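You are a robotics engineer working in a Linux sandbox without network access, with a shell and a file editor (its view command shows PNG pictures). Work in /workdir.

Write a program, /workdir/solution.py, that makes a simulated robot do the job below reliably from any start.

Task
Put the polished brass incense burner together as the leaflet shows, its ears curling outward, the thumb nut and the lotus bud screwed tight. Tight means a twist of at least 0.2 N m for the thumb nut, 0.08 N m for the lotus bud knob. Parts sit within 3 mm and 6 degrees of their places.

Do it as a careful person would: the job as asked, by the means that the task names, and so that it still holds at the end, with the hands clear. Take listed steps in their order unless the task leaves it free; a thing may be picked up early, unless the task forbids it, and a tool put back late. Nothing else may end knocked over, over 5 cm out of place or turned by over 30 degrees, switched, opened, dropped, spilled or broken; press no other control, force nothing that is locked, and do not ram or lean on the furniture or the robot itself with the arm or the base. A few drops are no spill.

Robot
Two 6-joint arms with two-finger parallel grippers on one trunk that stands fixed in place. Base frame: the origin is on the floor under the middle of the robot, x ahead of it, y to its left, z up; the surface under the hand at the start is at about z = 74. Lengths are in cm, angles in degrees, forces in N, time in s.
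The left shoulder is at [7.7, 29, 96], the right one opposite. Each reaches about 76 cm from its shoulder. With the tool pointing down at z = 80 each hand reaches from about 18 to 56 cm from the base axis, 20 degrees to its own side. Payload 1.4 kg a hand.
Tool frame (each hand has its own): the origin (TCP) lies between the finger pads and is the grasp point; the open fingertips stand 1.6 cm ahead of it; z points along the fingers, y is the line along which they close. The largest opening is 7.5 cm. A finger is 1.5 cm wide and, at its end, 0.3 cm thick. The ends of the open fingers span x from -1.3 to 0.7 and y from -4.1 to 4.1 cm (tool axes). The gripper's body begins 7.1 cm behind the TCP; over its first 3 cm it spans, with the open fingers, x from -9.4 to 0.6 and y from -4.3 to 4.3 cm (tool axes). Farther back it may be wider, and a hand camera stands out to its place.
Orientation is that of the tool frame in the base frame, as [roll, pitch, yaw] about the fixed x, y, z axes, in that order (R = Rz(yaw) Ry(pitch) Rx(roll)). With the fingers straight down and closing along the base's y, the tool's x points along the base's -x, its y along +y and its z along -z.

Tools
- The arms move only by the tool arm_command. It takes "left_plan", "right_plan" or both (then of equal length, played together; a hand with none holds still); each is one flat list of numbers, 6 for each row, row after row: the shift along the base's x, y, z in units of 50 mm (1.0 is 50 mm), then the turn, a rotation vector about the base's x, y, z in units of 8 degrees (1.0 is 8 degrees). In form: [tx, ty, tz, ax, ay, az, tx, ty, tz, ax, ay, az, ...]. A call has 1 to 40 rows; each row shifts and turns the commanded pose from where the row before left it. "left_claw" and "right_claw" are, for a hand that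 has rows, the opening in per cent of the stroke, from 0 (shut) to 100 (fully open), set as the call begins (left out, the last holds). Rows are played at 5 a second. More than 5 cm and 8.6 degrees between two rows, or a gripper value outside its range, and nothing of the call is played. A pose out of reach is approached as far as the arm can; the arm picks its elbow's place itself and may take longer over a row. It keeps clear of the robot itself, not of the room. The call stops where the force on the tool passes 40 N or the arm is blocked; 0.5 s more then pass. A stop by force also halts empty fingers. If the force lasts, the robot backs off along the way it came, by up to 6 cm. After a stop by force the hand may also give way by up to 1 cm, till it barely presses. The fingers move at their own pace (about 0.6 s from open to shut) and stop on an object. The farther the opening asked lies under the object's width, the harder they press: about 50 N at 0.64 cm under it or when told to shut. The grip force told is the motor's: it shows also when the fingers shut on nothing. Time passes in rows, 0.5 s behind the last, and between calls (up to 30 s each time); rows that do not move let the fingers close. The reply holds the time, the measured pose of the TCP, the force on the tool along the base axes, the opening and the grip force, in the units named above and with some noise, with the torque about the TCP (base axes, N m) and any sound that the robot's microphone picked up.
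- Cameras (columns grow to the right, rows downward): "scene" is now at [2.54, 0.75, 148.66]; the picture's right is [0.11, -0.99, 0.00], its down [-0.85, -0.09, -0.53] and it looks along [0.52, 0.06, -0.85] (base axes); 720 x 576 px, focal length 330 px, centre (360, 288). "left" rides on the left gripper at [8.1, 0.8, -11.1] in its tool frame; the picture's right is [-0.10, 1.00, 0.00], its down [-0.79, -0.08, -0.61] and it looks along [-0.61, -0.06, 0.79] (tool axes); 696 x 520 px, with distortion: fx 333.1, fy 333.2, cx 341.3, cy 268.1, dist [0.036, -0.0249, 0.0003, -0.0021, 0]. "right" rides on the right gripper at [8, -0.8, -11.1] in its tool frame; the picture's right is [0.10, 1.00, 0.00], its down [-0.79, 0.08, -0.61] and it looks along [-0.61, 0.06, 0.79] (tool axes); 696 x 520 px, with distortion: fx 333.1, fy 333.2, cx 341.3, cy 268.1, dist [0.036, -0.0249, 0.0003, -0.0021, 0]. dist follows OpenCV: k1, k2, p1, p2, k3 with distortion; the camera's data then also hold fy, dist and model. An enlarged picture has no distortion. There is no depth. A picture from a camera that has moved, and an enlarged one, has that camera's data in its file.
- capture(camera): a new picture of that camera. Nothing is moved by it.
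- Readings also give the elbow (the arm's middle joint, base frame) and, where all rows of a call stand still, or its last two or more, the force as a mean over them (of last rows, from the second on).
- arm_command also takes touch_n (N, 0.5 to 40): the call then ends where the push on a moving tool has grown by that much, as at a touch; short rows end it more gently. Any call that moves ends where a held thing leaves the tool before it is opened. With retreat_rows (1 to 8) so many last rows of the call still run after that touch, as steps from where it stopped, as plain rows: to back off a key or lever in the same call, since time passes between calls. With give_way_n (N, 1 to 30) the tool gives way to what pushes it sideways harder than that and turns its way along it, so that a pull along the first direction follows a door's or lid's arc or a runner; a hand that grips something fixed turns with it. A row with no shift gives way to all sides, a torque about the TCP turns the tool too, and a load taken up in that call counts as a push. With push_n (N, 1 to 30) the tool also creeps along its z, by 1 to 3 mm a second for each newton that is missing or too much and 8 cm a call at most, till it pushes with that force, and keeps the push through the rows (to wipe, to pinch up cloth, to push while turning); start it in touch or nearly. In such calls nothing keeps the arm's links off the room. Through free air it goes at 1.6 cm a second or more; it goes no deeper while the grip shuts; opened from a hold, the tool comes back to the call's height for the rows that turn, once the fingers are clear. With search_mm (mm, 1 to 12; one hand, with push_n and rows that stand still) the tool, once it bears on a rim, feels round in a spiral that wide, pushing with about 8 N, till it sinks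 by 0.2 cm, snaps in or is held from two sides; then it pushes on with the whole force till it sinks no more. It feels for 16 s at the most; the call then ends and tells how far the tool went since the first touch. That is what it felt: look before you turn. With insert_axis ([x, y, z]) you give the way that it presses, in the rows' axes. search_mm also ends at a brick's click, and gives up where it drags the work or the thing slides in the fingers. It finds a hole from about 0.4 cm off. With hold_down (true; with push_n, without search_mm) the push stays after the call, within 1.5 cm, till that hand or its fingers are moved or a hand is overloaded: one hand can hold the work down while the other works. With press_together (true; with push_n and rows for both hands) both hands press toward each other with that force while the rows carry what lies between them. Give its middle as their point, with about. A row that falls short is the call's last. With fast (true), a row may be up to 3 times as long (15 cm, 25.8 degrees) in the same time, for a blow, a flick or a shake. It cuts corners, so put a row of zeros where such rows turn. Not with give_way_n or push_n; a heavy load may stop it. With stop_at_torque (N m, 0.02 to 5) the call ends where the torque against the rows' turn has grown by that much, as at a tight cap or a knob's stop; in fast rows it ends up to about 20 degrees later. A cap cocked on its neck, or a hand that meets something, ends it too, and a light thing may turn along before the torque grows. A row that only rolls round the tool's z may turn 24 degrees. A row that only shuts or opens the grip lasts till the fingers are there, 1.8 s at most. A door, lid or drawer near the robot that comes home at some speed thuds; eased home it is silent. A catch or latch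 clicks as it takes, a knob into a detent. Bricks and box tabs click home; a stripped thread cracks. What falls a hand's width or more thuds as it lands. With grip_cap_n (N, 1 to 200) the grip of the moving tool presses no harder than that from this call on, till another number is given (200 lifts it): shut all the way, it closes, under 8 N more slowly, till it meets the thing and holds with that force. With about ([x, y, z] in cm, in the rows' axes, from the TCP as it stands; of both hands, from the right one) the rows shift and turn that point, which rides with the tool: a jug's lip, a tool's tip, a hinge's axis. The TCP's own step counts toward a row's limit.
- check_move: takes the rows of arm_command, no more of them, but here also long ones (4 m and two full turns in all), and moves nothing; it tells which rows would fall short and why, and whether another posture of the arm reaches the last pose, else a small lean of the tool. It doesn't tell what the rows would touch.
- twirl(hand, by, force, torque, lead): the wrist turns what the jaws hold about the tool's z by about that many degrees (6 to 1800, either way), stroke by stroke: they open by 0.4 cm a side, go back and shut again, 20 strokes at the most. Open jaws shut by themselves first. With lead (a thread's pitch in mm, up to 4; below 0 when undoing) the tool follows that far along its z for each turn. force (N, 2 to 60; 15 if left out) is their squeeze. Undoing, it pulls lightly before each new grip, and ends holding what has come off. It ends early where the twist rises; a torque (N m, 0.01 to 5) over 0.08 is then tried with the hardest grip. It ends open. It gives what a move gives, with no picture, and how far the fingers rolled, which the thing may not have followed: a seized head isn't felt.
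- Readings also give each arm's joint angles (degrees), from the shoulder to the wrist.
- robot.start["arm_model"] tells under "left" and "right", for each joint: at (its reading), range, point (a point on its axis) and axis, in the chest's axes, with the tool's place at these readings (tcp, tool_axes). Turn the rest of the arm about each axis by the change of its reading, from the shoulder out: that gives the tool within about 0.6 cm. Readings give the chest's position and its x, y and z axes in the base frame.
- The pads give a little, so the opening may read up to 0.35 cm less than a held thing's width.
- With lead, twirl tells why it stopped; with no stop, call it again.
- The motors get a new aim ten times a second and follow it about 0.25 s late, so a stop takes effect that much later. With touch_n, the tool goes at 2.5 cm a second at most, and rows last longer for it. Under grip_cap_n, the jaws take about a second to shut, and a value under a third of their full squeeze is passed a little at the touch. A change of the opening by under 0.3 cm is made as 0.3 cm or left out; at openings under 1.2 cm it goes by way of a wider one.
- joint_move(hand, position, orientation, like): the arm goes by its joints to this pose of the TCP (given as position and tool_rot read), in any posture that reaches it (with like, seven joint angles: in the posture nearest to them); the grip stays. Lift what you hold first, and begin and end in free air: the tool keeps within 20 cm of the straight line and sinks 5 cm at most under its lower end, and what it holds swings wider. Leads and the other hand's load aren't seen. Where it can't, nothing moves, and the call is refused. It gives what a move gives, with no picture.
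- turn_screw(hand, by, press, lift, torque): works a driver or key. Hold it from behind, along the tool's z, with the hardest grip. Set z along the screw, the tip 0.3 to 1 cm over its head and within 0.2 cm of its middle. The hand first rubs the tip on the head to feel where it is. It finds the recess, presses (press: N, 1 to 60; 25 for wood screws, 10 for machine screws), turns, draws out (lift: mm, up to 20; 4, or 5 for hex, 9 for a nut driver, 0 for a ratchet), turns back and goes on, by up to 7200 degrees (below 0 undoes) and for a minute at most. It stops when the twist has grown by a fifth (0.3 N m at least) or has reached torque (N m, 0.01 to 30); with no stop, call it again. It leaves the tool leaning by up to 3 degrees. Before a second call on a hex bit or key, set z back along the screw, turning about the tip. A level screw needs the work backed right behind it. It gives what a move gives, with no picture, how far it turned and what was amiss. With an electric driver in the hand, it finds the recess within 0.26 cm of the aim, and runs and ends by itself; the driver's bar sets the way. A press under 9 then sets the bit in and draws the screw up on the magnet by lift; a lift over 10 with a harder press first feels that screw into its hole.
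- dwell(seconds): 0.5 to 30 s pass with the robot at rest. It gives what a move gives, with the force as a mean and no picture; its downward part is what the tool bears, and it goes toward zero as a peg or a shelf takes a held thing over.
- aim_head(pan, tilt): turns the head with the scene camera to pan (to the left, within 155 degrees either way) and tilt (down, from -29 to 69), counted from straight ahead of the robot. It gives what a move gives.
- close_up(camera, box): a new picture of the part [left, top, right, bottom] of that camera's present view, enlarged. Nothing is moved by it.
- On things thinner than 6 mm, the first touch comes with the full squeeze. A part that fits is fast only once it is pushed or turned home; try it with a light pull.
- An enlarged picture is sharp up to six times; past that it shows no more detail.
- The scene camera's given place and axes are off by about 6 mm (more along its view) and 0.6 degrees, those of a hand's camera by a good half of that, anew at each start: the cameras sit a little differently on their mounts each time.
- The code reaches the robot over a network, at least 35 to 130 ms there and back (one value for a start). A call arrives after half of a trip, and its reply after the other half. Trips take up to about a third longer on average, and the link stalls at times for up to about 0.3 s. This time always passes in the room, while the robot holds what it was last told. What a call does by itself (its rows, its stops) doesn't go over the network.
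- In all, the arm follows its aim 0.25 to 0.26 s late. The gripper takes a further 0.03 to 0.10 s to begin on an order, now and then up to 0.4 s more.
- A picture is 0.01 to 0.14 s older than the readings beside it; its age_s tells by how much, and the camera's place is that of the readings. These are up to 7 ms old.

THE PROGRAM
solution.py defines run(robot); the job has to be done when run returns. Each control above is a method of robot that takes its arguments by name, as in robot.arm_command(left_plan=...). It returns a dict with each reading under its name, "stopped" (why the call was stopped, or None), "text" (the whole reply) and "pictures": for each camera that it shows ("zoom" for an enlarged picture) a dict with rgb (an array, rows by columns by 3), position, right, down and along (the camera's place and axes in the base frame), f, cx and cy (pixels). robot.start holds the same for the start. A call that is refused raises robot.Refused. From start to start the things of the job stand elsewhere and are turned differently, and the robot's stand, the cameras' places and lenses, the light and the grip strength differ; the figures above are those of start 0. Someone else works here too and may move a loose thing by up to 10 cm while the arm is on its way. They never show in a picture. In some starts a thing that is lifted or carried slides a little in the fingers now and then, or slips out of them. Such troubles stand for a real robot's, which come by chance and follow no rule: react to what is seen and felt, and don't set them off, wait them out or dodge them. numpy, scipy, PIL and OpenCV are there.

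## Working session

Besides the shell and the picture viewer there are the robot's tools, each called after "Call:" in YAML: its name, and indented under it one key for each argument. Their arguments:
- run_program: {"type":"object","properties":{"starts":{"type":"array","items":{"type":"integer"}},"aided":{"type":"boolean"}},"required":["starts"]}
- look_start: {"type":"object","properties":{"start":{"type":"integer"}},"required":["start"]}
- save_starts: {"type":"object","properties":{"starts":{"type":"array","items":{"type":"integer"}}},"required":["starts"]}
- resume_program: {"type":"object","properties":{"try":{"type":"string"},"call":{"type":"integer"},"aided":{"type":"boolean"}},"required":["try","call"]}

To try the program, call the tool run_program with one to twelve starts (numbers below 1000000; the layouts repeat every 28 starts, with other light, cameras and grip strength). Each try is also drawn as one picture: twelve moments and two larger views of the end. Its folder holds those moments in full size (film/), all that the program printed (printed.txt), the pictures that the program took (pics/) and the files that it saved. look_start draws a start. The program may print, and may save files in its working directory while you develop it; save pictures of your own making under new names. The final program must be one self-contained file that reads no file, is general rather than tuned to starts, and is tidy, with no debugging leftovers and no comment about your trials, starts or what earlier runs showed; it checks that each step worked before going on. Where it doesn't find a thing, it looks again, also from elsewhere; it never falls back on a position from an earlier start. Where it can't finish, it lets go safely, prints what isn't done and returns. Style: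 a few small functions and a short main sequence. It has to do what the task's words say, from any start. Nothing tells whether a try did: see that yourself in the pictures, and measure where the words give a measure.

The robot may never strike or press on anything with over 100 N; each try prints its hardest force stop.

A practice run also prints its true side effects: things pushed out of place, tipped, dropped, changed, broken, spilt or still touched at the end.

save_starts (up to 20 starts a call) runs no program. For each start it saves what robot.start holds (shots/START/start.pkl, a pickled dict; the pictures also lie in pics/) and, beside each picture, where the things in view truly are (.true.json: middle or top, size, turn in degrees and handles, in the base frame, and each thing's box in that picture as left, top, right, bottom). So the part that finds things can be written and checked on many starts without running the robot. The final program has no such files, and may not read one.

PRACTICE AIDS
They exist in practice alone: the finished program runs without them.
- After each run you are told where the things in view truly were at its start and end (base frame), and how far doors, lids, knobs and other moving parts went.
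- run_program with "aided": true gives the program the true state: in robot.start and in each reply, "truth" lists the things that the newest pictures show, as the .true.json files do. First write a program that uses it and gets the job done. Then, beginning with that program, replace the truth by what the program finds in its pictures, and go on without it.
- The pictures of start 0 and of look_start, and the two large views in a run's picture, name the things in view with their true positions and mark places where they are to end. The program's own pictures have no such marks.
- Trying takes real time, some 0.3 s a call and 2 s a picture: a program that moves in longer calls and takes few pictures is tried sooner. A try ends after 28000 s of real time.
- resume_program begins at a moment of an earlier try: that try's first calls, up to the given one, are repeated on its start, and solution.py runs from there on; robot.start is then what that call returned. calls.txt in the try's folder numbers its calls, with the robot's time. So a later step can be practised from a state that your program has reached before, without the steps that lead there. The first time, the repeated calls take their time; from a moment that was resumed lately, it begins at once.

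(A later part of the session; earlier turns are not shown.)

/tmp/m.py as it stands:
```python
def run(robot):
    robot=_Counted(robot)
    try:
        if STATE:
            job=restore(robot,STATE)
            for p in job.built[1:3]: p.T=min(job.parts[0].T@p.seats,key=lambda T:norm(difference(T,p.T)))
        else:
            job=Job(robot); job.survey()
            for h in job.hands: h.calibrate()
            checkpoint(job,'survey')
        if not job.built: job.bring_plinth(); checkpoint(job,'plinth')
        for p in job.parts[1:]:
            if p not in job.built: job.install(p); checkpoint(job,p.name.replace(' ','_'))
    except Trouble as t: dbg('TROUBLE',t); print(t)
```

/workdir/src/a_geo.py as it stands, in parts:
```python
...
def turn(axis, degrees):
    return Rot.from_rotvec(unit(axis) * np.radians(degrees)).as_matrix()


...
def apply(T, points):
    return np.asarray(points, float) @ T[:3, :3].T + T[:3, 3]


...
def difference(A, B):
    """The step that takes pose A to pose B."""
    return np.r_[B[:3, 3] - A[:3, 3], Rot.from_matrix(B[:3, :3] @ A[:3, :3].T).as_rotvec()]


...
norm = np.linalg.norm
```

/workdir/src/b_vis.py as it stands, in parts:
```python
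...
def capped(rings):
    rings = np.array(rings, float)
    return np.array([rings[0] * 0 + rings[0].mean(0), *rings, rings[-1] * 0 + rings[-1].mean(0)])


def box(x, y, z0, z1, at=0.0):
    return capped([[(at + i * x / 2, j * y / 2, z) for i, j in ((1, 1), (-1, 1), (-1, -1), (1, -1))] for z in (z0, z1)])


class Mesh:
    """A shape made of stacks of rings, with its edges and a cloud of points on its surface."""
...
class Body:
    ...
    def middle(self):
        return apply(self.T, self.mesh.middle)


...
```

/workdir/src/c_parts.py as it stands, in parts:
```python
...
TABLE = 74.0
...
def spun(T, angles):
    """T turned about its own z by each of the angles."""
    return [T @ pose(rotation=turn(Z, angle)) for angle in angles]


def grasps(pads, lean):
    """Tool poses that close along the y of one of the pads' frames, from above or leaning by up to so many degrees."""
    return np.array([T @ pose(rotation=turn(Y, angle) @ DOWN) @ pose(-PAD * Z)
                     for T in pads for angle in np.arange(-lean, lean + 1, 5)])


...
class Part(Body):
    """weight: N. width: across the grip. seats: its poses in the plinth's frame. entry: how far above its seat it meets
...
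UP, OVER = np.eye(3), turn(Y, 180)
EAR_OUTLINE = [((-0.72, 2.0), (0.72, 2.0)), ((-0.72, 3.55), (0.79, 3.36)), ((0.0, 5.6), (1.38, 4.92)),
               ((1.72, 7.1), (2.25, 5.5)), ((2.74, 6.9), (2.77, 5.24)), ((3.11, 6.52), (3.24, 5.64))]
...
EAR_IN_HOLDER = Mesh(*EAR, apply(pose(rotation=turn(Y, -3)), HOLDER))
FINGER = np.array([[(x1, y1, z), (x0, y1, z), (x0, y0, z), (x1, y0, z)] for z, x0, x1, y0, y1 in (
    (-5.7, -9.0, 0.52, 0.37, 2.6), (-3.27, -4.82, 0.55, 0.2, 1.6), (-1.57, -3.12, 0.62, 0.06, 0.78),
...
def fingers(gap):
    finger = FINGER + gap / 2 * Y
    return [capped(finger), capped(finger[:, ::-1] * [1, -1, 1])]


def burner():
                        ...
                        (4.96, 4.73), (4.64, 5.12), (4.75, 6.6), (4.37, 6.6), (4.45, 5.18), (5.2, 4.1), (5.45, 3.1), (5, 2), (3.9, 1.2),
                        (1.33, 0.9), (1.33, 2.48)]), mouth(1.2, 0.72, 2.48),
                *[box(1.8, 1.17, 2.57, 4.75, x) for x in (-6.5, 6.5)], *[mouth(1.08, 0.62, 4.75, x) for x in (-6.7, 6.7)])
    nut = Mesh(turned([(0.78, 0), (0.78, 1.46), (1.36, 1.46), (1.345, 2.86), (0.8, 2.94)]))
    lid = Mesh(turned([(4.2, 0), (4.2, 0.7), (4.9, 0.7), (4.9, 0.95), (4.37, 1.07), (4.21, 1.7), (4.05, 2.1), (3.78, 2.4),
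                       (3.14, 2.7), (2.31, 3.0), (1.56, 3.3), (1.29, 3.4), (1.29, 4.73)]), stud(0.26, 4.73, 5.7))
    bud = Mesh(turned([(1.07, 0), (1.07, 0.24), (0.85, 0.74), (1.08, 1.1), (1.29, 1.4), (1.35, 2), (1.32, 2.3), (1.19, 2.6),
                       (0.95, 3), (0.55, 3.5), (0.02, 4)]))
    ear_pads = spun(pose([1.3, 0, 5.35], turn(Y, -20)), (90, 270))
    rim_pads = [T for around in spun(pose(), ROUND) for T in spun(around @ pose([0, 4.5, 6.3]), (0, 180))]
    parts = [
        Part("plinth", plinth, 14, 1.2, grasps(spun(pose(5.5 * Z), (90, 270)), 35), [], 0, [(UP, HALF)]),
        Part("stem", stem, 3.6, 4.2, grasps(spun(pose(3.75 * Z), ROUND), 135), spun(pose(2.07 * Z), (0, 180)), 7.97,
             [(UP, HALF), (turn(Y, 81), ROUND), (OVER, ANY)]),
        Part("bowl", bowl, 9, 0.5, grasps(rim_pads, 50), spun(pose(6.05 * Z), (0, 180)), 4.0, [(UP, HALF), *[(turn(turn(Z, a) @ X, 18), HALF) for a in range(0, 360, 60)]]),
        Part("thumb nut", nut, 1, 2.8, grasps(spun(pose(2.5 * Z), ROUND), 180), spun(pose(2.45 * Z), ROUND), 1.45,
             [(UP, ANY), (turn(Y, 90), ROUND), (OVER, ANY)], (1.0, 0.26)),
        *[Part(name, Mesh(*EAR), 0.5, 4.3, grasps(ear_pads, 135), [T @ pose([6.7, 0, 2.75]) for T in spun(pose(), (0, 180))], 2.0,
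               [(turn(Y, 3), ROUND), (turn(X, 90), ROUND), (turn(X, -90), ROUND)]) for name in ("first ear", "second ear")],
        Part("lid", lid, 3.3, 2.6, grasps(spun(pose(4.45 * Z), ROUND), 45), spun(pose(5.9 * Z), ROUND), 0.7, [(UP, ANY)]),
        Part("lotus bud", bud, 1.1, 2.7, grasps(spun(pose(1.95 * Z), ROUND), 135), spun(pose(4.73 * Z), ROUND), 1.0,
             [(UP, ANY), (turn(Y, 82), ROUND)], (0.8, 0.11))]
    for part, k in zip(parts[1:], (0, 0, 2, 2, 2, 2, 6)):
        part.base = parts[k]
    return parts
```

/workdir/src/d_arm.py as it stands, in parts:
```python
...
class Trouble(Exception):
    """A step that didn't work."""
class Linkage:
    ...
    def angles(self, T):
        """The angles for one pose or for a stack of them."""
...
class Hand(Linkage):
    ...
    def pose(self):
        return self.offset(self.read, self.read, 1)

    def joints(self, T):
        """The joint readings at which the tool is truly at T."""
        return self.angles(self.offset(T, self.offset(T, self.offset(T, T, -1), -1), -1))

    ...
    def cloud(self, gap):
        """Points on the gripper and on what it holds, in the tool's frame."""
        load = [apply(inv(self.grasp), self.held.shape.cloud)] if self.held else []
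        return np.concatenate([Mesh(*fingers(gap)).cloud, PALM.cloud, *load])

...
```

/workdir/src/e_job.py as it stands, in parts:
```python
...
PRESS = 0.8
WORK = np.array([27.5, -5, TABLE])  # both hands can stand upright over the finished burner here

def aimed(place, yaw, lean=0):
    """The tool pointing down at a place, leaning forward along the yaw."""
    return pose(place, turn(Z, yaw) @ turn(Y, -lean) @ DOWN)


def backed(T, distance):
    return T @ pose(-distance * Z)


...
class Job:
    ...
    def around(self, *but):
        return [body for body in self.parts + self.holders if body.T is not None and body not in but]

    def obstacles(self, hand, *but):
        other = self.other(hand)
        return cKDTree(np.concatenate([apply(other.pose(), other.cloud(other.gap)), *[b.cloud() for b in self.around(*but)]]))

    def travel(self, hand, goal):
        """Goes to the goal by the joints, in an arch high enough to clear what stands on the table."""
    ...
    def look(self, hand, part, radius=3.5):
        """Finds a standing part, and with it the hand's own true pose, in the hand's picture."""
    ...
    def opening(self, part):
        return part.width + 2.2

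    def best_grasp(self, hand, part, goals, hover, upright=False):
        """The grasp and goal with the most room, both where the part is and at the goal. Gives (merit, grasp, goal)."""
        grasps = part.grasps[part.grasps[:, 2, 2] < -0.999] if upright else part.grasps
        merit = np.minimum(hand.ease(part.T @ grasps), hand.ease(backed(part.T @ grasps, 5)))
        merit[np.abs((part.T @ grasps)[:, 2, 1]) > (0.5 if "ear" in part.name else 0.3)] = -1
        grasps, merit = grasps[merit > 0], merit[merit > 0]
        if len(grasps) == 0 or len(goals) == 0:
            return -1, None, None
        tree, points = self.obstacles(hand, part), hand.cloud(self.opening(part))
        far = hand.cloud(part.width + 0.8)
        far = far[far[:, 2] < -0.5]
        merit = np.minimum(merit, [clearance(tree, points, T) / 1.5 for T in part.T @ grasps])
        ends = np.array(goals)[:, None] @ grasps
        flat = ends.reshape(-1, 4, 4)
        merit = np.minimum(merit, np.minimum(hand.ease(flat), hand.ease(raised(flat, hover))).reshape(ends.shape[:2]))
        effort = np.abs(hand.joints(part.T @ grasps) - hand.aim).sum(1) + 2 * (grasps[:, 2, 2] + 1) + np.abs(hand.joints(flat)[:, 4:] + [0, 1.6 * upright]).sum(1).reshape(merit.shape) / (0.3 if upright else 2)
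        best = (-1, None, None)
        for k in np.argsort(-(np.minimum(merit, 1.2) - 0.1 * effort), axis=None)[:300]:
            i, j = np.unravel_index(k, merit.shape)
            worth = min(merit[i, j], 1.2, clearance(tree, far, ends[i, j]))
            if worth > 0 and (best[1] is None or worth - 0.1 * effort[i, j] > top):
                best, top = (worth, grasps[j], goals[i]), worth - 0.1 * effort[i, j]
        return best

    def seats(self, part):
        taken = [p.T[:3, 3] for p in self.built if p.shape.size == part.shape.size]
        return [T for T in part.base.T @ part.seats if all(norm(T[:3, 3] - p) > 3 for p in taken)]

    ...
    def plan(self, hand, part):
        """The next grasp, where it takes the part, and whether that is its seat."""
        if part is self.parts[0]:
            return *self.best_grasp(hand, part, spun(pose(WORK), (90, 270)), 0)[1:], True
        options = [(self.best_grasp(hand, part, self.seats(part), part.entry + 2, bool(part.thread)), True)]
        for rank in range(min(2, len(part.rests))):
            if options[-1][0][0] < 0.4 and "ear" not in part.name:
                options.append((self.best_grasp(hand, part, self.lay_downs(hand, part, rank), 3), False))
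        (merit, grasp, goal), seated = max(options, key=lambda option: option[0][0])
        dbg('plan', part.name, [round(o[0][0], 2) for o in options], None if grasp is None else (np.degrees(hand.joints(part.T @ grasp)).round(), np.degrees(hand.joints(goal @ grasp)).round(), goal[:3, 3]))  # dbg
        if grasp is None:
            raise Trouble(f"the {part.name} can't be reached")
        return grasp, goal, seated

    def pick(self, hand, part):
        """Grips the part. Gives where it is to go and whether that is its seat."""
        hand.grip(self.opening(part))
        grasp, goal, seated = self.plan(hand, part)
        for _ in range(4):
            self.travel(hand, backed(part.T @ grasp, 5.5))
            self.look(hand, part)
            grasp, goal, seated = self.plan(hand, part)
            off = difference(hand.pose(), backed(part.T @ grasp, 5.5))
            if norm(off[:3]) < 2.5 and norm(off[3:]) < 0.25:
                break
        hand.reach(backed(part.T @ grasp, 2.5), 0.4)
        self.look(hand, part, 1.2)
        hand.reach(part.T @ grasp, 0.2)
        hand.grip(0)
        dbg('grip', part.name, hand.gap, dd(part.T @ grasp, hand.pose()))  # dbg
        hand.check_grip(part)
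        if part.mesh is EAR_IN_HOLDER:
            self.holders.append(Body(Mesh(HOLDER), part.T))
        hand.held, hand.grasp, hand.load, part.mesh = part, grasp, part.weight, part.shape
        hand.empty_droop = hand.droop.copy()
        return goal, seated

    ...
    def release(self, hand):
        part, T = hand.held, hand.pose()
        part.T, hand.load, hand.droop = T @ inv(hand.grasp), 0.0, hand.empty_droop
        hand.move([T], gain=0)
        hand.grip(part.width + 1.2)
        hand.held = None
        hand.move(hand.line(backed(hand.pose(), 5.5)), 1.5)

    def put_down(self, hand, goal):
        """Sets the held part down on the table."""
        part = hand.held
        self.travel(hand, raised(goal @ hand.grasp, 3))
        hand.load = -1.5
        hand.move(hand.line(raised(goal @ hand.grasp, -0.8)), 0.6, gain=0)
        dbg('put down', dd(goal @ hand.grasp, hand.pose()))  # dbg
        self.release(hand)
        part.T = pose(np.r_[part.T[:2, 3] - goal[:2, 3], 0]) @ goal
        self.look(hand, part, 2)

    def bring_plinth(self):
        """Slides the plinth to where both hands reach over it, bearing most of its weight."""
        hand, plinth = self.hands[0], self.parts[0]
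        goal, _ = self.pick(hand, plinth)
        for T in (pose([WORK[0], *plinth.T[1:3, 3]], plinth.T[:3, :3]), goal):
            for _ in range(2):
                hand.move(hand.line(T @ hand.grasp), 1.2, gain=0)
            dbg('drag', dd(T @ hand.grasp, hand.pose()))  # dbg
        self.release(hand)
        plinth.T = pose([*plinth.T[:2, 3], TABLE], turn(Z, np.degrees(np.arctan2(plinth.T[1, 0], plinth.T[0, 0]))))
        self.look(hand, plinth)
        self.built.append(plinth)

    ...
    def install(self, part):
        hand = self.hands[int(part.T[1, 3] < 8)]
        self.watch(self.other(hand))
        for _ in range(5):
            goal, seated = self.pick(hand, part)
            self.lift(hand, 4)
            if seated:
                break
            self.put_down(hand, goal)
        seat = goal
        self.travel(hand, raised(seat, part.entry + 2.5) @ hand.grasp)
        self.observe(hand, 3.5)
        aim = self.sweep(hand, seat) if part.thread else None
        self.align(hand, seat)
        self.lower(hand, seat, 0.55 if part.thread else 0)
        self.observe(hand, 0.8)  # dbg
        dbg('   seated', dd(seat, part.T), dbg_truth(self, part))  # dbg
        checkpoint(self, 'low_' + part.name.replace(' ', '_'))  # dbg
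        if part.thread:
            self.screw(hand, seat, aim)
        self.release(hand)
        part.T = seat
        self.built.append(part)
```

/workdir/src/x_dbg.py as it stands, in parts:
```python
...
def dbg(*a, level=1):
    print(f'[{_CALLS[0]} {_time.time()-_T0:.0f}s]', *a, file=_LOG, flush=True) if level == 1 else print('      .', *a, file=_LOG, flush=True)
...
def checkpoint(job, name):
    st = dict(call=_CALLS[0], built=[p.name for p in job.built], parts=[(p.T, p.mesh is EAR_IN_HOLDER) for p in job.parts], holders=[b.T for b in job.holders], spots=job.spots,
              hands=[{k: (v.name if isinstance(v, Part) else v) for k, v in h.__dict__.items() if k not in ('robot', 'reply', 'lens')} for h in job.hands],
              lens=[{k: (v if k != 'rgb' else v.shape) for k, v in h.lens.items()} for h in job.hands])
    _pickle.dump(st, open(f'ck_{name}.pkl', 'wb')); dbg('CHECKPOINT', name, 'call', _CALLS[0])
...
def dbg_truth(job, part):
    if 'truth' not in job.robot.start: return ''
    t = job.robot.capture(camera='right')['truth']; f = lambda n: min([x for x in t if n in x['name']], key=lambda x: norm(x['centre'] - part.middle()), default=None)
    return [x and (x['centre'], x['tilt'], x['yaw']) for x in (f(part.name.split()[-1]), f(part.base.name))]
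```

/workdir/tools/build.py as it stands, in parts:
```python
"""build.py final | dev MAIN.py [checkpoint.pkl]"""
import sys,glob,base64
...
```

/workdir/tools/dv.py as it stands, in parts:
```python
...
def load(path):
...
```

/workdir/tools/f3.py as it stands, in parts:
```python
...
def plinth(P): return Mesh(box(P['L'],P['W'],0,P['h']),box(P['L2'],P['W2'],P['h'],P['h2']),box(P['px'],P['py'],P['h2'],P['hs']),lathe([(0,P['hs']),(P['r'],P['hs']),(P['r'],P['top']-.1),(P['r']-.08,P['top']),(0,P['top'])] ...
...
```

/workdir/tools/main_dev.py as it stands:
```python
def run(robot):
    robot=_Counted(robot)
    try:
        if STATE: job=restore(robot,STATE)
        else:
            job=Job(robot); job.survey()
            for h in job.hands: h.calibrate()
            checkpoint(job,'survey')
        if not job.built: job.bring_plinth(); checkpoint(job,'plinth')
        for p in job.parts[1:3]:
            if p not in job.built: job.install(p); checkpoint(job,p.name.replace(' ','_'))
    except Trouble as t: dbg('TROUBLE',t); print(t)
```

```bash
cd /workdir; mkdir -p cache; cp /tmp/parts*.pkl cache/; cp /tmp/m.py tools/main_dev.py
python3 - <<'E'
import re
s=open('src/c_parts.py').read()
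a=s.index('EAR_OUTLINE ='); b=s.index('FINGER =')
s=s[:a]+'''EAR_OUTLINE = [((-0.72, 2.0), (0.69, 2.0)), ((-0.72, 3.56), (0.79, 3.42)), ((0.07, 5.71), (1.32, 4.89)),
               ((1.72, 7.1), (2.18, 5.5)), ((2.83, 6.86), (2.76, 5.22)), ((3.11, 6.52), (3.24, 5.66))]
EAR = [capped([[(a, 0.28, b), (c, 0.28, d), (c, -0.28, d), (a, -0.28, b)] for (c, d), (a, b) in EAR_OUTLINE]), box(1.0, 0.56, 0, 2.0)]
HOLDER = box(2.54, 2.32, 0, 1.8)
EAR_IN_HOLDER = Mesh(*EAR, apply(pose(rotation=turn(Y, -3)), HOLDER))
'''+s[b:]
s=s.replace("ear_pads = spun(pose([1.3, 0, 5.35], turn(Y, -20)), (90, 270))","ear_pads = spun(pose([2.2, 0, 6.15], turn(Y, 49)), (90, 270))")
s=s.replace("Part(name, Mesh(*EAR), 0.5, 4.3, grasps(ear_pads, 135)","Part(name, Mesh(*EAR), 0.5, 2.1, grasps(ear_pads, 120)")
open('src/c_parts.py','w').write(s)
s=open('src/e_job.py').read()
s=s.replace('''        merit[np.abs((part.T @ grasps)[:, 2, 1]) > (0.5 if "ear" in part.name else 0.3)] = -1
''','''        tips = np.concatenate(fingers(self.opening(part))).reshape(-1, 3)
        lowest = ((part.T @ grasps)[:, 2, :3] @ tips.T).min(1) + (part.T @ grasps)[:, 2, 3]
        merit[lowest < part.cloud()[:, 2].min() + 0.15] = -1
''')
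open('src/e_job.py','w').write(s)
E
cat > tools/tplan.py <<'E'
import sys; sys.path.insert(0,'/workdir/tools')
from dv import *
class R: pass
def mkjob(n,upto):
    r=R(); r.start=pickle.load(open(f'/workdir/shots/{n}/start.pkl','rb')); job=Job(r)
    for p,T in zip(job.parts,pickle.load(open(f'/workdir/cache/parts{n}.pkl','rb'))):
        p.T=T
        if 'ear' in p.name: p.mesh=EAR_IN_HOLDER
    job.spots=[p for p in np.mgrid[26:48:3,-51:52:3,TABLE:TABLE+1].reshape(3,-1).T if p[0]<37 or p[1]<-30]
    job.parts[0].T=spun(pose(WORK),[90])[0]; job.built=[job.parts[0]]
    for p in job.parts[1:upto]:
        p.T=min(job.seats(p),key=lambda T:norm(difference(T,p.T)[3:])); p.mesh=p.shape; job.built.append(p)
    for h in job.hands:
        side=np.sign(h.base[1]); h.read=aimed(WORK+[4,22*side,21],-93*side,45); h.aim=h.angles(h.read)
    return job
if __name__=='__main__':
  for n in range(12):
    for k in map(int,sys.argv[1].split(',')):
        job=mkjob(n,k); p=job.parts[k]; s=f'{n} {p.name} {p.middle().round()} curl {p.T[1,0]:.0f}'
        for h in job.hands:
            t=time.time(); m,g,goal=job.best_grasp(h,p,job.seats(p),p.entry+2,bool(p.thread))
            s+=f' | {h.side} {m:.2f}'+('' if g is None else f' {np.degrees(h.joints(p.T@g)).round()} {np.degrees(h.joints(goal@g)).round()} z{(p.T@g)[:3,2]} y{goal[1,3]:.0f} {time.time()-t:.1f}s')
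        print(s)
E
export OMP_NUM_THREADS=1; python3 tools/tplan.py 4,5
```

```text
0 first ear [ 58. -21.  78.] curl -1 | left -1.00 | right 0.12 [ -7.  50.  82.   5. -45.  29.] [ 13. -29. 155.   2. -28.  43.] z[ 0.57  0.64 -0.52] y-12 0.2s
0 second ear [ 58. -12.  78.] curl 1 | left 1.20 [-28.  69.  42.  18.  27. -52.] [-35.  -9. 141.  -3.  18. -56.] z[ 0.39 -0.73 -0.56] y2 0.2s | right 0.09 [ 37.  59.  83. -31.  53. -36.] [81. 50. 65. 90. 76. 65.] z[ 0.93 -0.3  -0.22] y2 0.1s
1 first ear [58. -8. 78.] curl 1 | left 1.20 [-24.  67.  46.  21.  34. -47.] [-33.  -7. 138.   1.  24. -53.] z[ 0.32 -0.75 -0.58] y2 0.2s | right 0.12 [ 41.  62.  76. -26.  56. -35.] [81. 50. 65. 90. 76. 65.] z[ 0.93 -0.29 -0.21] y2 0.1s
1 second ear [ 58. -17.  78.] curl -1 | left -1.00 | right 0.12 [ -1.  48.  85.  -1. -41.  33.] [ 13. -29. 155.   2. -28.  43.] z[ 0.57  0.64 -0.52] y-12 0.2s
2 first ear [ 57. -11.  78.] curl 1 | left 1.20 [-27.  69.  41.  22.  31. -49.] [-33.  -7. 138.   1.  24. -53.] z[ 0.33 -0.74 -0.58] y2 0.2s | right 0.13 [ 38.  59.  84. -33.  54. -36.] [81. 50. 65. 90. 76. 65.] z[ 0.93 -0.29 -0.21] y2 0.1s
2 second ear [ 57. -20.  78.] curl -1 | left -1.00 | right 0.12 [ -5.  49.  84.   4. -45.  29.] [ 13. -29. 155.   2. -28.  43.] z[ 0.56  0.65 -0.51] y-12 0.1s
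3 first ear [58. -9. 78.] curl -1 | left -1.00 | right 0.12 [  8.  50.  85.  -8. -35.  42.] [ 13. -29. 155.   2. -28.  43.] z[ 0.57  0.66 -0.49] y-12 0.1s
3 second ear [58.  0. 78.] curl 1 | left 1.20 [-16.  66.  46.  32.  42. -34.] [-31.  -4. 134.   7.  30. -50.] z[ 0.25 -0.76 -0.6 ] y2 0.1s | right 0.08 [ 47.  72.  53. -11.  62. -30.] [81. 50. 65. 90. 76. 65.] z[ 0.93 -0.3  -0.19] y2 0.1s
4 first ear [ 56. -15.  78.] curl -1 | left -1.00 | right 0.12 [  2.  46.  93.  -9. -36.  41.] [ 13. -29. 155.   2. -28.  43.] z[ 0.61  0.6  -0.52] y-12 0.2s
4 second ear [57. -6. 78.] curl 1 | left 1.20 [-21.  67.  44.  27.  38. -42.] [-33.  -6. 138.   1.  24. -53.] z[ 0.26 -0.77 -0.59] y2 0.2s | right 0.11 [ 43.  65.  72. -27.  59. -36.] [82. 47. 73. 78. 80. 58.] z[ 0.94 -0.29 -0.18] y2 0.2s
5 first ear [ 57. -11.  78.] curl 1 | left 1.20 [-28.  68.  44.  18.  29. -50.] [-35.  -9. 141.  -3.  18. -56.] z[ 0.37 -0.74 -0.56] y2 0.2s | right 0.11 [ 38.  59.  83. -29.  55. -35.] [81. 50. 65. 90. 76. 65.] z[ 0.92 -0.33 -0.22] y2 0.2s
5 second ear [ 57. -21.  78.] curl -1 | left -1.00 | right 0.12 [ -6.  47.  89.  -2. -43.  33.] [ 13. -29. 155.   2. -28.  43.] z[ 0.6   0.62 -0.51] y-12 0.2s
6 first ear [ 57. -20.  78.] curl 1 | left 0.86 [-39.  74.  34.  13.   9. -60.] [-42. -13. 148. -12.   5. -61.] z[ 0.56 -0.65 -0.52] y2 0.3s | right 0.14 [ 28.  53. 101. -46.  43. -41.] [81. 50. 65. 90. 76. 65.] z[ 0.93 -0.28 -0.23] y2 0.2s
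6 second ear [ 57. -30.  78.] curl -1 | left -1.00 | right 0.11 [-18.  53.  73.  21. -53.  15.] [ 13. -29. 155.   2. -28.  43.] z[ 0.55  0.66 -0.51] y-12 0.1s
7 first ear [58. -5. 78.] curl 1 | left 1.20 [-22.  66.  47.  23.  35. -45.] [-33.  -7. 138.   1.  24. -53.] z[ 0.32 -0.74 -0.59] y2 0.1s | right 0.12 [ 42.  64.  70. -19.  57. -32.] [81. 50. 65. 90. 76. 65.] z[ 0.93 -0.29 -0.23] y2 0.1s
7 second ear [ 58. -15.  78.] curl -1 | left -1.00 | right 0.12 [  1.  49.  85.  -2. -40.  37.] [ 13. -29. 155.   2. -28.  43.] z[ 0.56  0.65 -0.52] y-12 0.0s
8 first ear [ 59. -16.  78.] curl 1 | left 0.86 [-34.  71.  41.  11.  13. -59.] [-42. -13. 148. -12.   5. -61.] z[ 0.55 -0.64 -0.53] y2 0.2s | right 0.16 [ 31.  57.  94. -45.  42. -43.] [82. 47. 73. 78. 80. 58.] z[ 0.96 -0.21 -0.2 ] y2 0.2s
8 second ear [ 59. -26.  78.] curl -1 | left -1.00 | right 0.12 [-13.  56.  68.  21. -51.  21.] [ 13. -29. 155.   2. -28.  43.] z[ 0.53  0.68 -0.51] y-12 0.2s
9 first ear [ 58. -19.  78.] curl -1 | left -1.00 | right 0.12 [ -5.  49.  83.   3. -44.  30.] [ 13. -29. 155.   2. -28.  43.] z[ 0.56  0.65 -0.51] y-12 0.1s
9 second ear [ 58. -10.  78.] curl 1 | left 1.20 [-27.  67.  48.  15.  27. -51.] [-35.  -9. 141.  -4.  18. -56.] z[ 0.4  -0.72 -0.56] y2 0.1s | right 0.14 [ 38.  60.  81. -31.  54. -36.] [81. 50. 65. 90. 76. 65.] z[ 0.93 -0.29 -0.21] y2 0.1s
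10 first ear [ 57. -15.  78.] curl -1 | left -1.00 | right 0.12 [  1.  49.  85.  -2. -41.  35.] [ 13. -29. 155.   2. -28.  43.] z[ 0.55  0.67 -0.51] y-12 0.2s
10 second ear [57. -5. 78.] curl 1 | left 1.20 [-21.  68.  41.  31.  38. -42.] [-31.  -3. 134.   7.  30. -49.] z[ 0.24 -0.76 -0.61] y2 0.1s | right 0.18 [ 43.  63.  72. -20.  57. -32.] [81. 50. 65. 90. 76. 65.] z[ 0.93 -0.28 -0.23] y2 0.1s
11 first ear [ 58. -25.  78.] curl -1 | left -1.00 | right 0.12 [-12.  52.  78.  12. -50.  22.] [ 13. -29. 155.   2. -28.  43.] z[ 0.55  0.66 -0.5 ] y-12 0.1s
11 second ear [ 58. -15.  78.] curl 1 | left 1.11 [-33.  70.  42.  12.  18. -56.] [-38. -11. 145.  -8.  12. -58.] z[ 0.48 -0.69 -0.54] y2 0.2s | right 0.08 [ 33.  57.  91. -39.  48. -39.] [81. 50. 65. 90. 76. 65.] z[ 0.93 -0.28 -0.22] y2 0.1s
```

```bash
cd /workdir; export OMP_NUM_THREADS=1; cat > /tmp/t.py <<'E'
import sys; sys.path.insert(0,'/workdir/tools')
import tplan
from tplan import *
import dv
errs=[np.zeros(6),np.r_[-1,0,-2,0,np.radians(6),0],np.r_[1,0,2,0,-np.radians(6),0]]
for x,y,yaw in [(27.5,-5,90),(27.5,-5,100),(27.5,-5,110),(29,-5,100),(29,-5,105),(30,-5,100),(29,-3,100),(28,-3,100),(30,-7,105),(30,-7,115)]:
    out=[]
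    for k,side,sg in ((4,1,-1),(4,0,1),(7,1,0),(2,0,0),(6,1,0)):
        ms=[]
        for n in (13%12,6,3):
          job=mkjob(n,1); job.parts[0].T=spun(pose([x,y,TABLE]),[yaw])[0]
          for p in job.parts[1:(4 if k==4 else k)]:
            p.T=job.seats(p)[0]; p.mesh=p.shape; job.built.append(p)
          for h in job.hands:
            s=np.sign(h.base[1]); h.read=aimed([26,44*s,98],30*s); h.aim=h.angles(h.read)
          p=job.parts[k]
          if k==4: p=[q for q in job.parts[4:6] if q.T[1,0]*sg>0][0]
          if k==7: p.T=pose([35,-40,74])
          h=job.hands[side]
          for e in errs:
            h.error=e; ms.append(job.best_grasp(h,p,job.seats(p),p.entry+2,bool(p.thread))[0])
        out.append(np.array(ms).reshape(3,3).min(0))
    print(x,y,yaw,'earR',out[0],'earL',out[1],'bud',out[2],'bowl',out[3],'lid',out[4],flush=True)
E
python3 /tmp/t.py
```

```text
27.5 -5 90 earR [0.11 0.11 0.11] earL [0.86 0.79 0.65] bud [1.2  1.2  1.02] bowl [1.2 1.2 1.2] lid [1.2 1.2 1.2]
27.5 -5 100 earR [0.16 0.16 0.16] earL [0.65 0.57 0.56] bud [1.18 1.18 1.01] bowl [1.2 1.2 1.2] lid [1.2 1.2 1.2]
27.5 -5 110 earR [0.36 0.36 0.4 ] earL [0.88 0.83 0.88] bud [1.2  1.2  1.04] bowl [1.2 1.2 1.2] lid [1.2 1.2 1.2]
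29 -5 100 earR [0.35 0.35 0.35] earL [0.79 0.71 0.68] bud [1.15 1.15 0.96] bowl [1.2 1.2 1.2] lid [1.2 1.2 1.2]
29 -5 105 earR [0.41 0.41 0.49] earL [0.78 0.69 0.73] bud [1.16 1.16 0.98] bowl [1.2 1.2 1.2] lid [1.2 1.2 1.2]
30 -5 100 earR [0.48 0.48 0.47] earL [0.87 0.81 0.77] bud [1.12 1.12 0.92] bowl [1.2 1.2 1.2] lid [1.2 1.2 1.2]
29 -3 100 earR [0.73 0.73 0.73] earL [0.56 0.48 0.49] bud [1.06 1.06 0.91] bowl [1.2 1.2 1.2] lid [1.2 1.2 1.2]
28 -3 100 earR [0.58 0.58 0.58] earL [0.46 0.38 0.46] bud [1.15 1.15 0.95] bowl [1.2 1.2 1.2] lid [1.2 1.2 1.2]
30 -7 105 earR [0.45 0.45 0.47] earL [1.1  1.02 1.1 ] bud [1.2  1.2  1.02] bowl [1.2 1.2 1.2] lid [1.2 1.2 1.2]
30 -7 115 earR [0.91 0.91 0.91] earL [1.2 1.2 1.2] bud [1.19 1.19 1.01] bowl [1.2 1.2 1.2] lid [1.2  1.2  1.18]
```

```bash
cd /workdir; export OMP_NUM_THREADS=1; python3 - <<'E'
import json
for n in range(14):
    t=json.load(open(f'shots/{n}/pics/000_scene.true.json'))['things']
    print(n,' | '.join(f"{x['name'].split()[-1] if 'board' not in x['name'] else x['name'][:2]} {x['centre'][0]:.0f},{x['centre'][1]:.0f}"+(f" t{x['tilt']}" if x['tilt']>4 else '')+(f" y{x['yaw']:.0f}" if x['tilt']>4 or 'plinth' in x['name'] else '') for x in t))
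E
sed -i 's/^for x,y,yaw in .*/for x,y,yaw in [(29,-7,115),(28,-7,120),(28.5,-6,115),(31,-6,105),(29,-6,120),(30,-6,110)]:/' /tmp/t.py; python3 /tmp/t.py
```

```text
0 plinth 52,10 y-109 | stem 35,36 t10 y-44 | bowl 54,44 | ear 57,-10 | ear 57,-20 | lid 42,-11 | nut 50,-22 | knob 59,-32 t90 y91 | lo 49,34 | sq 51,-15
1 plinth 54,16 y-62 | stem 38,34 | bowl 54,48 | ear 57,-5 | ear 57,-15 | lid 45,-4 | nut 50,-18 | knob 42,-14 t90 y-122 | lo 49,38 | sq 51,-10 | leaflet 76,8
2 plinth 53,6 y-101 | stem 37,29 t10 y116 | bowl 55,32 | ear 57,-10 | ear 57,-20 | lid 47,-11 | nut 46,-32 t180 y-25 | knob 45,-20 t90 y137 | lo 51,32 | sq 51,-15
3 plinth 51,17 y-81 | stem 46,48 | bowl 58,42 | ear 57,-0 | ear 57,-10 | lid 47,-1 | nut 50,-14 | knob 42,-10 t90 y44 | lo 54,42 | sq 51,-5
4 plinth 52,15 y-76 | stem 41,39 | bowl 56,37 | ear 58,-5 | ear 57,-15 | lid 46,-8 | nut 51,-18 | knob 42,-19 t90 y-33 | lo 52,37 | sq 52,-10 | leaflet 76,18
5 plinth 52,8 y-77 | stem 37,36 | bowl 56,30 | ear 57,-11 | ear 57,-21 | lid 43,-9 | nut 53,-20 | knob 45,-20 t90 y33 | lo 52,30 | sq 51,-15
6 plinth 51,3 y-80 | stem 42,23 | bowl 61,29 | ear 57,-20 | ear 57,-30 | lid 43,-23 | nut 50,-32 | knob 46,-35 t87 y168 | lo 52,24 | sq 51,-25
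7 plinth 52,15 y-78 | stem 43,42 | ear 59,-6 | ear 59,-16 | lid 49,-7 | nut 54,-18 | knob 48,-16 t90 y-125 | lo 52,38
8 plinth 52,3 y-111 | stem 40,33 | bowl 54,34 | ear 57,-15 | ear 58,-25 | lid 42,-15 | nut 46,-28 | knob 52,-21 t90 y86 | lo 49,27 | sq 51,-20
9 plinth 54,9 y-93 | stem 42,32 | bowl 59,27 | ear 57,-10 | ear 57,-20 | lid 42,-12 | nut 51,-21 | knob 53,-14 t90 y-7 | lo 52,32 | sq 51,-15
10 plinth 54,13 y-94 | stem 41,37 | bowl 56,36 | ear 57,-5 | ear 57,-15 | lid 40,-6 t11 y174 | nut 52,-20 | knob 45,-20 t94 y176 | sq 51,-10
11 plinth 54,2 y-82 | stem 42,34 | bowl 56,31 | ear 57,-15 | ear 57,-25 | lid 47,-16 | nut 52,-30 | knob 44,-24 t90 y-13 | lo 51,29 | sq 51,-20
12 plinth 51,17 y-89 | stem 39,39 t11 y-109 | bowl 55,41 | ear 57,-5 | ear 57,-14 | lid 49,-4 | nut 50,-14 | knob 42,-16 t90 y-1 | lo 52,38 | sq 51,-9
13 plinth 53,15 y-67 | stem 35,37 | bowl 55,45 | ear 57,-5 | ear 57,-15 | lid 49,-5 | nut 52,-16 | knob 44,-18 | lo 52,39 | sq 51,-10
29 -7 115 earR [0.68 0.68 0.68] earL [1.2 1.2 1.2] bud [1.2  1.2  1.04] bowl [1.2 1.2 1.2] lid [1.2 1.2 1.2]
28 -7 120 earR [0.72 0.72 0.72] earL [0.87 0.87 0.53] bud [1.2  1.2  1.08] bowl [1.2 1.2 1.2] lid [1.2 1.2 1.2]
28.5 -6 115 earR [0.68 0.68 0.68] earL [1.2 1.2 1.2] bud [1.19 1.19 1.02] bowl [1.2 1.2 1.2] lid [1.2 1.2 1.2]
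31 -6 105 earR [0.68 0.68 0.68] earL [1.02 0.94 1.02] bud [1.15 1.15 0.95] bowl [1.2 1.2 1.2] lid [1.2 1.2 1.2]
29 -6 120 earR [1.04 1.04 1.04] earL [0.87 0.87 0.86] bud [1.2  1.2  1.02] bowl [1.2 1.2 1.2] lid [1.2  1.2  1.18]
30 -6 110 earR [0.73 0.73 0.73] earL [1.14 1.08 1.14] bud [1.14 1.14 1.  ] bowl [1.2 1.2 1.2] lid [1.2 1.2 1.2]
```

```bash
cd /workdir; export OMP_NUM_THREADS=1; sed -i 's/^for x,y,yaw in .*/for x,y,yaw in [(27.5,-5,118),(28,-5.5,117),(27.5,-4.5,115),(27.5,-6,120),(28,-5,115)]:/' /tmp/t.py; python3 /tmp/t.py
```

```text
27.5 -5 118 earR [0.72 0.72 0.72] earL [0.91 0.91 0.91] bud [1.19 1.19 1.02] bowl [1.2 1.2 1.2] lid [1.2 1.2 1.2]
28 -5.5 117 earR [0.72 0.72 0.72] earL [1.19 1.19 1.15] bud [1.2  1.2  1.02] bowl [1.2 1.2 1.2] lid [1.2 1.2 1.2]
27.5 -4.5 115 earR [0.61 0.61 0.61] earL [1.02 0.97 1.02] bud [1.17 1.17 0.99] bowl [1.2 1.2 1.2] lid [1.2 1.2 1.2]
27.5 -6 120 earR [0.7 0.7 0.7] earL [0.87 0.87 0.49] bud [1.2  1.2  1.06] bowl [1.2 1.2 1.2] lid [1.2 1.2 1.2]
28 -5 115 earR [0.67 0.67 0.67] earL [1.11 1.05 1.11] bud [1.17 1.17 1.  ] bowl [1.2 1.2 1.2] lid [1.2 1.2 1.2]
```

```bash
cd /workdir
python3 - <<'E'
s=open('src/e_job.py').read()
s=s.replace('''WORK = np.array([27.5, -5, TABLE])  # both hands can stand upright over the finished burner here''','''WORK = pose([27.8, -5.3, TABLE], turn(Z, 117))  # where and how the burner stands for both hands to reach every seat''')
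s=s.replace('''            return *self.best_grasp(hand, part, spun(pose(WORK), (90, 270)), 0)[1:], True''','''            return *self.best_grasp(hand, part, spun(WORK, (0, 180)), 0), True''')
s=s.replace('''        if grasp is None:
            raise Trouble(f"the {part.name} can't be reached")
        return grasp, goal, seated
''','''        return merit, grasp, goal, seated

    def choose(self, part):
        """The hand that is better placed for the part."""
        plans = {hand: self.plan(hand, part) for hand in self.hands}
        return max(self.hands, key=lambda hand: min(plans[hand][0], 0.6) + 0.3 * plans[hand][3] - norm(part.middle() - hand.base) / 200)
''')
s=s.replace('''        grasp, goal, seated = self.plan(hand, part)
        for _ in range(4):
            self.travel(hand, backed(part.T @ grasp, 5.5))
            self.look(hand, part)
            grasp, goal, seated = self.plan(hand, part)
            off = difference(hand.pose(), backed(part.T @ grasp, 5.5))
            if norm(off[:3]) < 2.5 and norm(off[3:]) < 0.25:
                break
''','''        for attempt in range(5):
            _, grasp, goal, seated = self.plan(hand, part)
            if grasp is None:
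                raise Trouble(f"the {part.name} can't be reached")
            off = difference(hand.pose(), backed(part.T @ grasp, 5.5))
            if attempt and norm(off[:3]) < 2.5 and norm(off[3:]) < 0.25:
                break
            self.travel(hand, backed(part.T @ grasp, 5.5))
            self.look(hand, part)
''')
s=s.replace("pose([WORK[0], *plinth.T[1:3, 3]]","pose([WORK[0, 3], *plinth.T[1:3, 3]]")
s=s.replace("hand = self.hands[int(part.T[1, 3] < 8)]","hand = self.choose(part)")
s=s.replace('''        tree, points = self.obstacles(hand, part), hand.cloud(self.opening(part))
''','''        tree, points = cKDTree(np.concatenate([body.cloud() for body in self.around(part)])), hand.cloud(self.opening(part))
''')
s=s.replace('''        self.release(hand)
        part.T = seat
''','''        self.release(hand)
        dbg('   released', dbg_truth(self, part))  # dbg
        part.T = seat
''')
s=s.replace('''            self.put_down(hand, goal)
        seat = goal
''','''            self.put_down(hand, goal)
        seat = goal
        checkpoint(self, 'held_' + part.name.replace(' ', '_'))  # dbg
''')
open('src/e_job.py','w').write(s)
E
sed 's/if p not in job.built: job.install/if p not in job.built and p.name!="second ear": job.install/' tools/main_dev.py > /tmp/m2.py
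python3 tools/build.py dev /tmp/m2.py runs/020_start13/ck_thumb_nut.pkl
```

```text
resume at call 210
```

Call:
resume_program:
  try: "020_start13"
  call: 210
  aided: true

```text
start 13: the program ran to its end; ended at 1326 s after 220 calls; force stops 0; side effects: burner bud is still touched; picture: runs/021_start13/film.png
truly, at the start (base frame, cm): brass plinth middle [53.3, 14.8, 79.0], turned -67.0 degrees; burner stem middle [35.0, 37.1, 76.0], turned -56.0 degrees; burner bowl middle [55.0, 44.7, 78.1], turned 29.0 degrees; burner ear middle [57.2, -5.1, 78.3], turned 90.0 degrees; burner ear middle [57.2, -14.9, 78.3], turned -90.0 degrees; pierced burner lid middle [49.2, -4.9, 77.6], turned -157.0 degrees; thumb nut middle [51.6, -16.4, 76.3], turned -138.0 degrees; lotus bud knob middle [44.2, -17.5, 76.8], turned -90.0 degrees; long red lacquer board middle [52.5, 39.0, 74.4], turned -91.0 degrees; square red lacquer board middle [51.0, -10.0, 75.3], turned -90.0 degrees
truly, at the end (base frame, cm): brass plinth middle [27.0, -4.3, 79.0], turned -89.0 degrees; burner stem middle [27.0, -4.3, 78.2], turned -89.0 degrees; burner bowl middle [27.1, -4.3, 83.5], turned -88.0 degrees; burner ear middle [26.8, 3.8, 86.6], turned 92.0 degrees; burner ear middle [57.2, -14.9, 78.3], turned -90.0 degrees; pierced burner lid middle [27.1, -4.5, 88.9], turned -136.0 degrees; thumb nut middle [27.0, -4.3, 84.1], turned -131.0 degrees; lotus bud knob middle [27.1, -4.5, 92.9], turned -56.0 degrees; square red lacquer board middle [51.0, -10.0, 75.3], turned -90.0 degrees; long red lacquer board middle [52.5, 39.0, 74.4], turned -91.0 degrees
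the right arm refused a move (row 1 steps farther than a row can; nothing moved)
```

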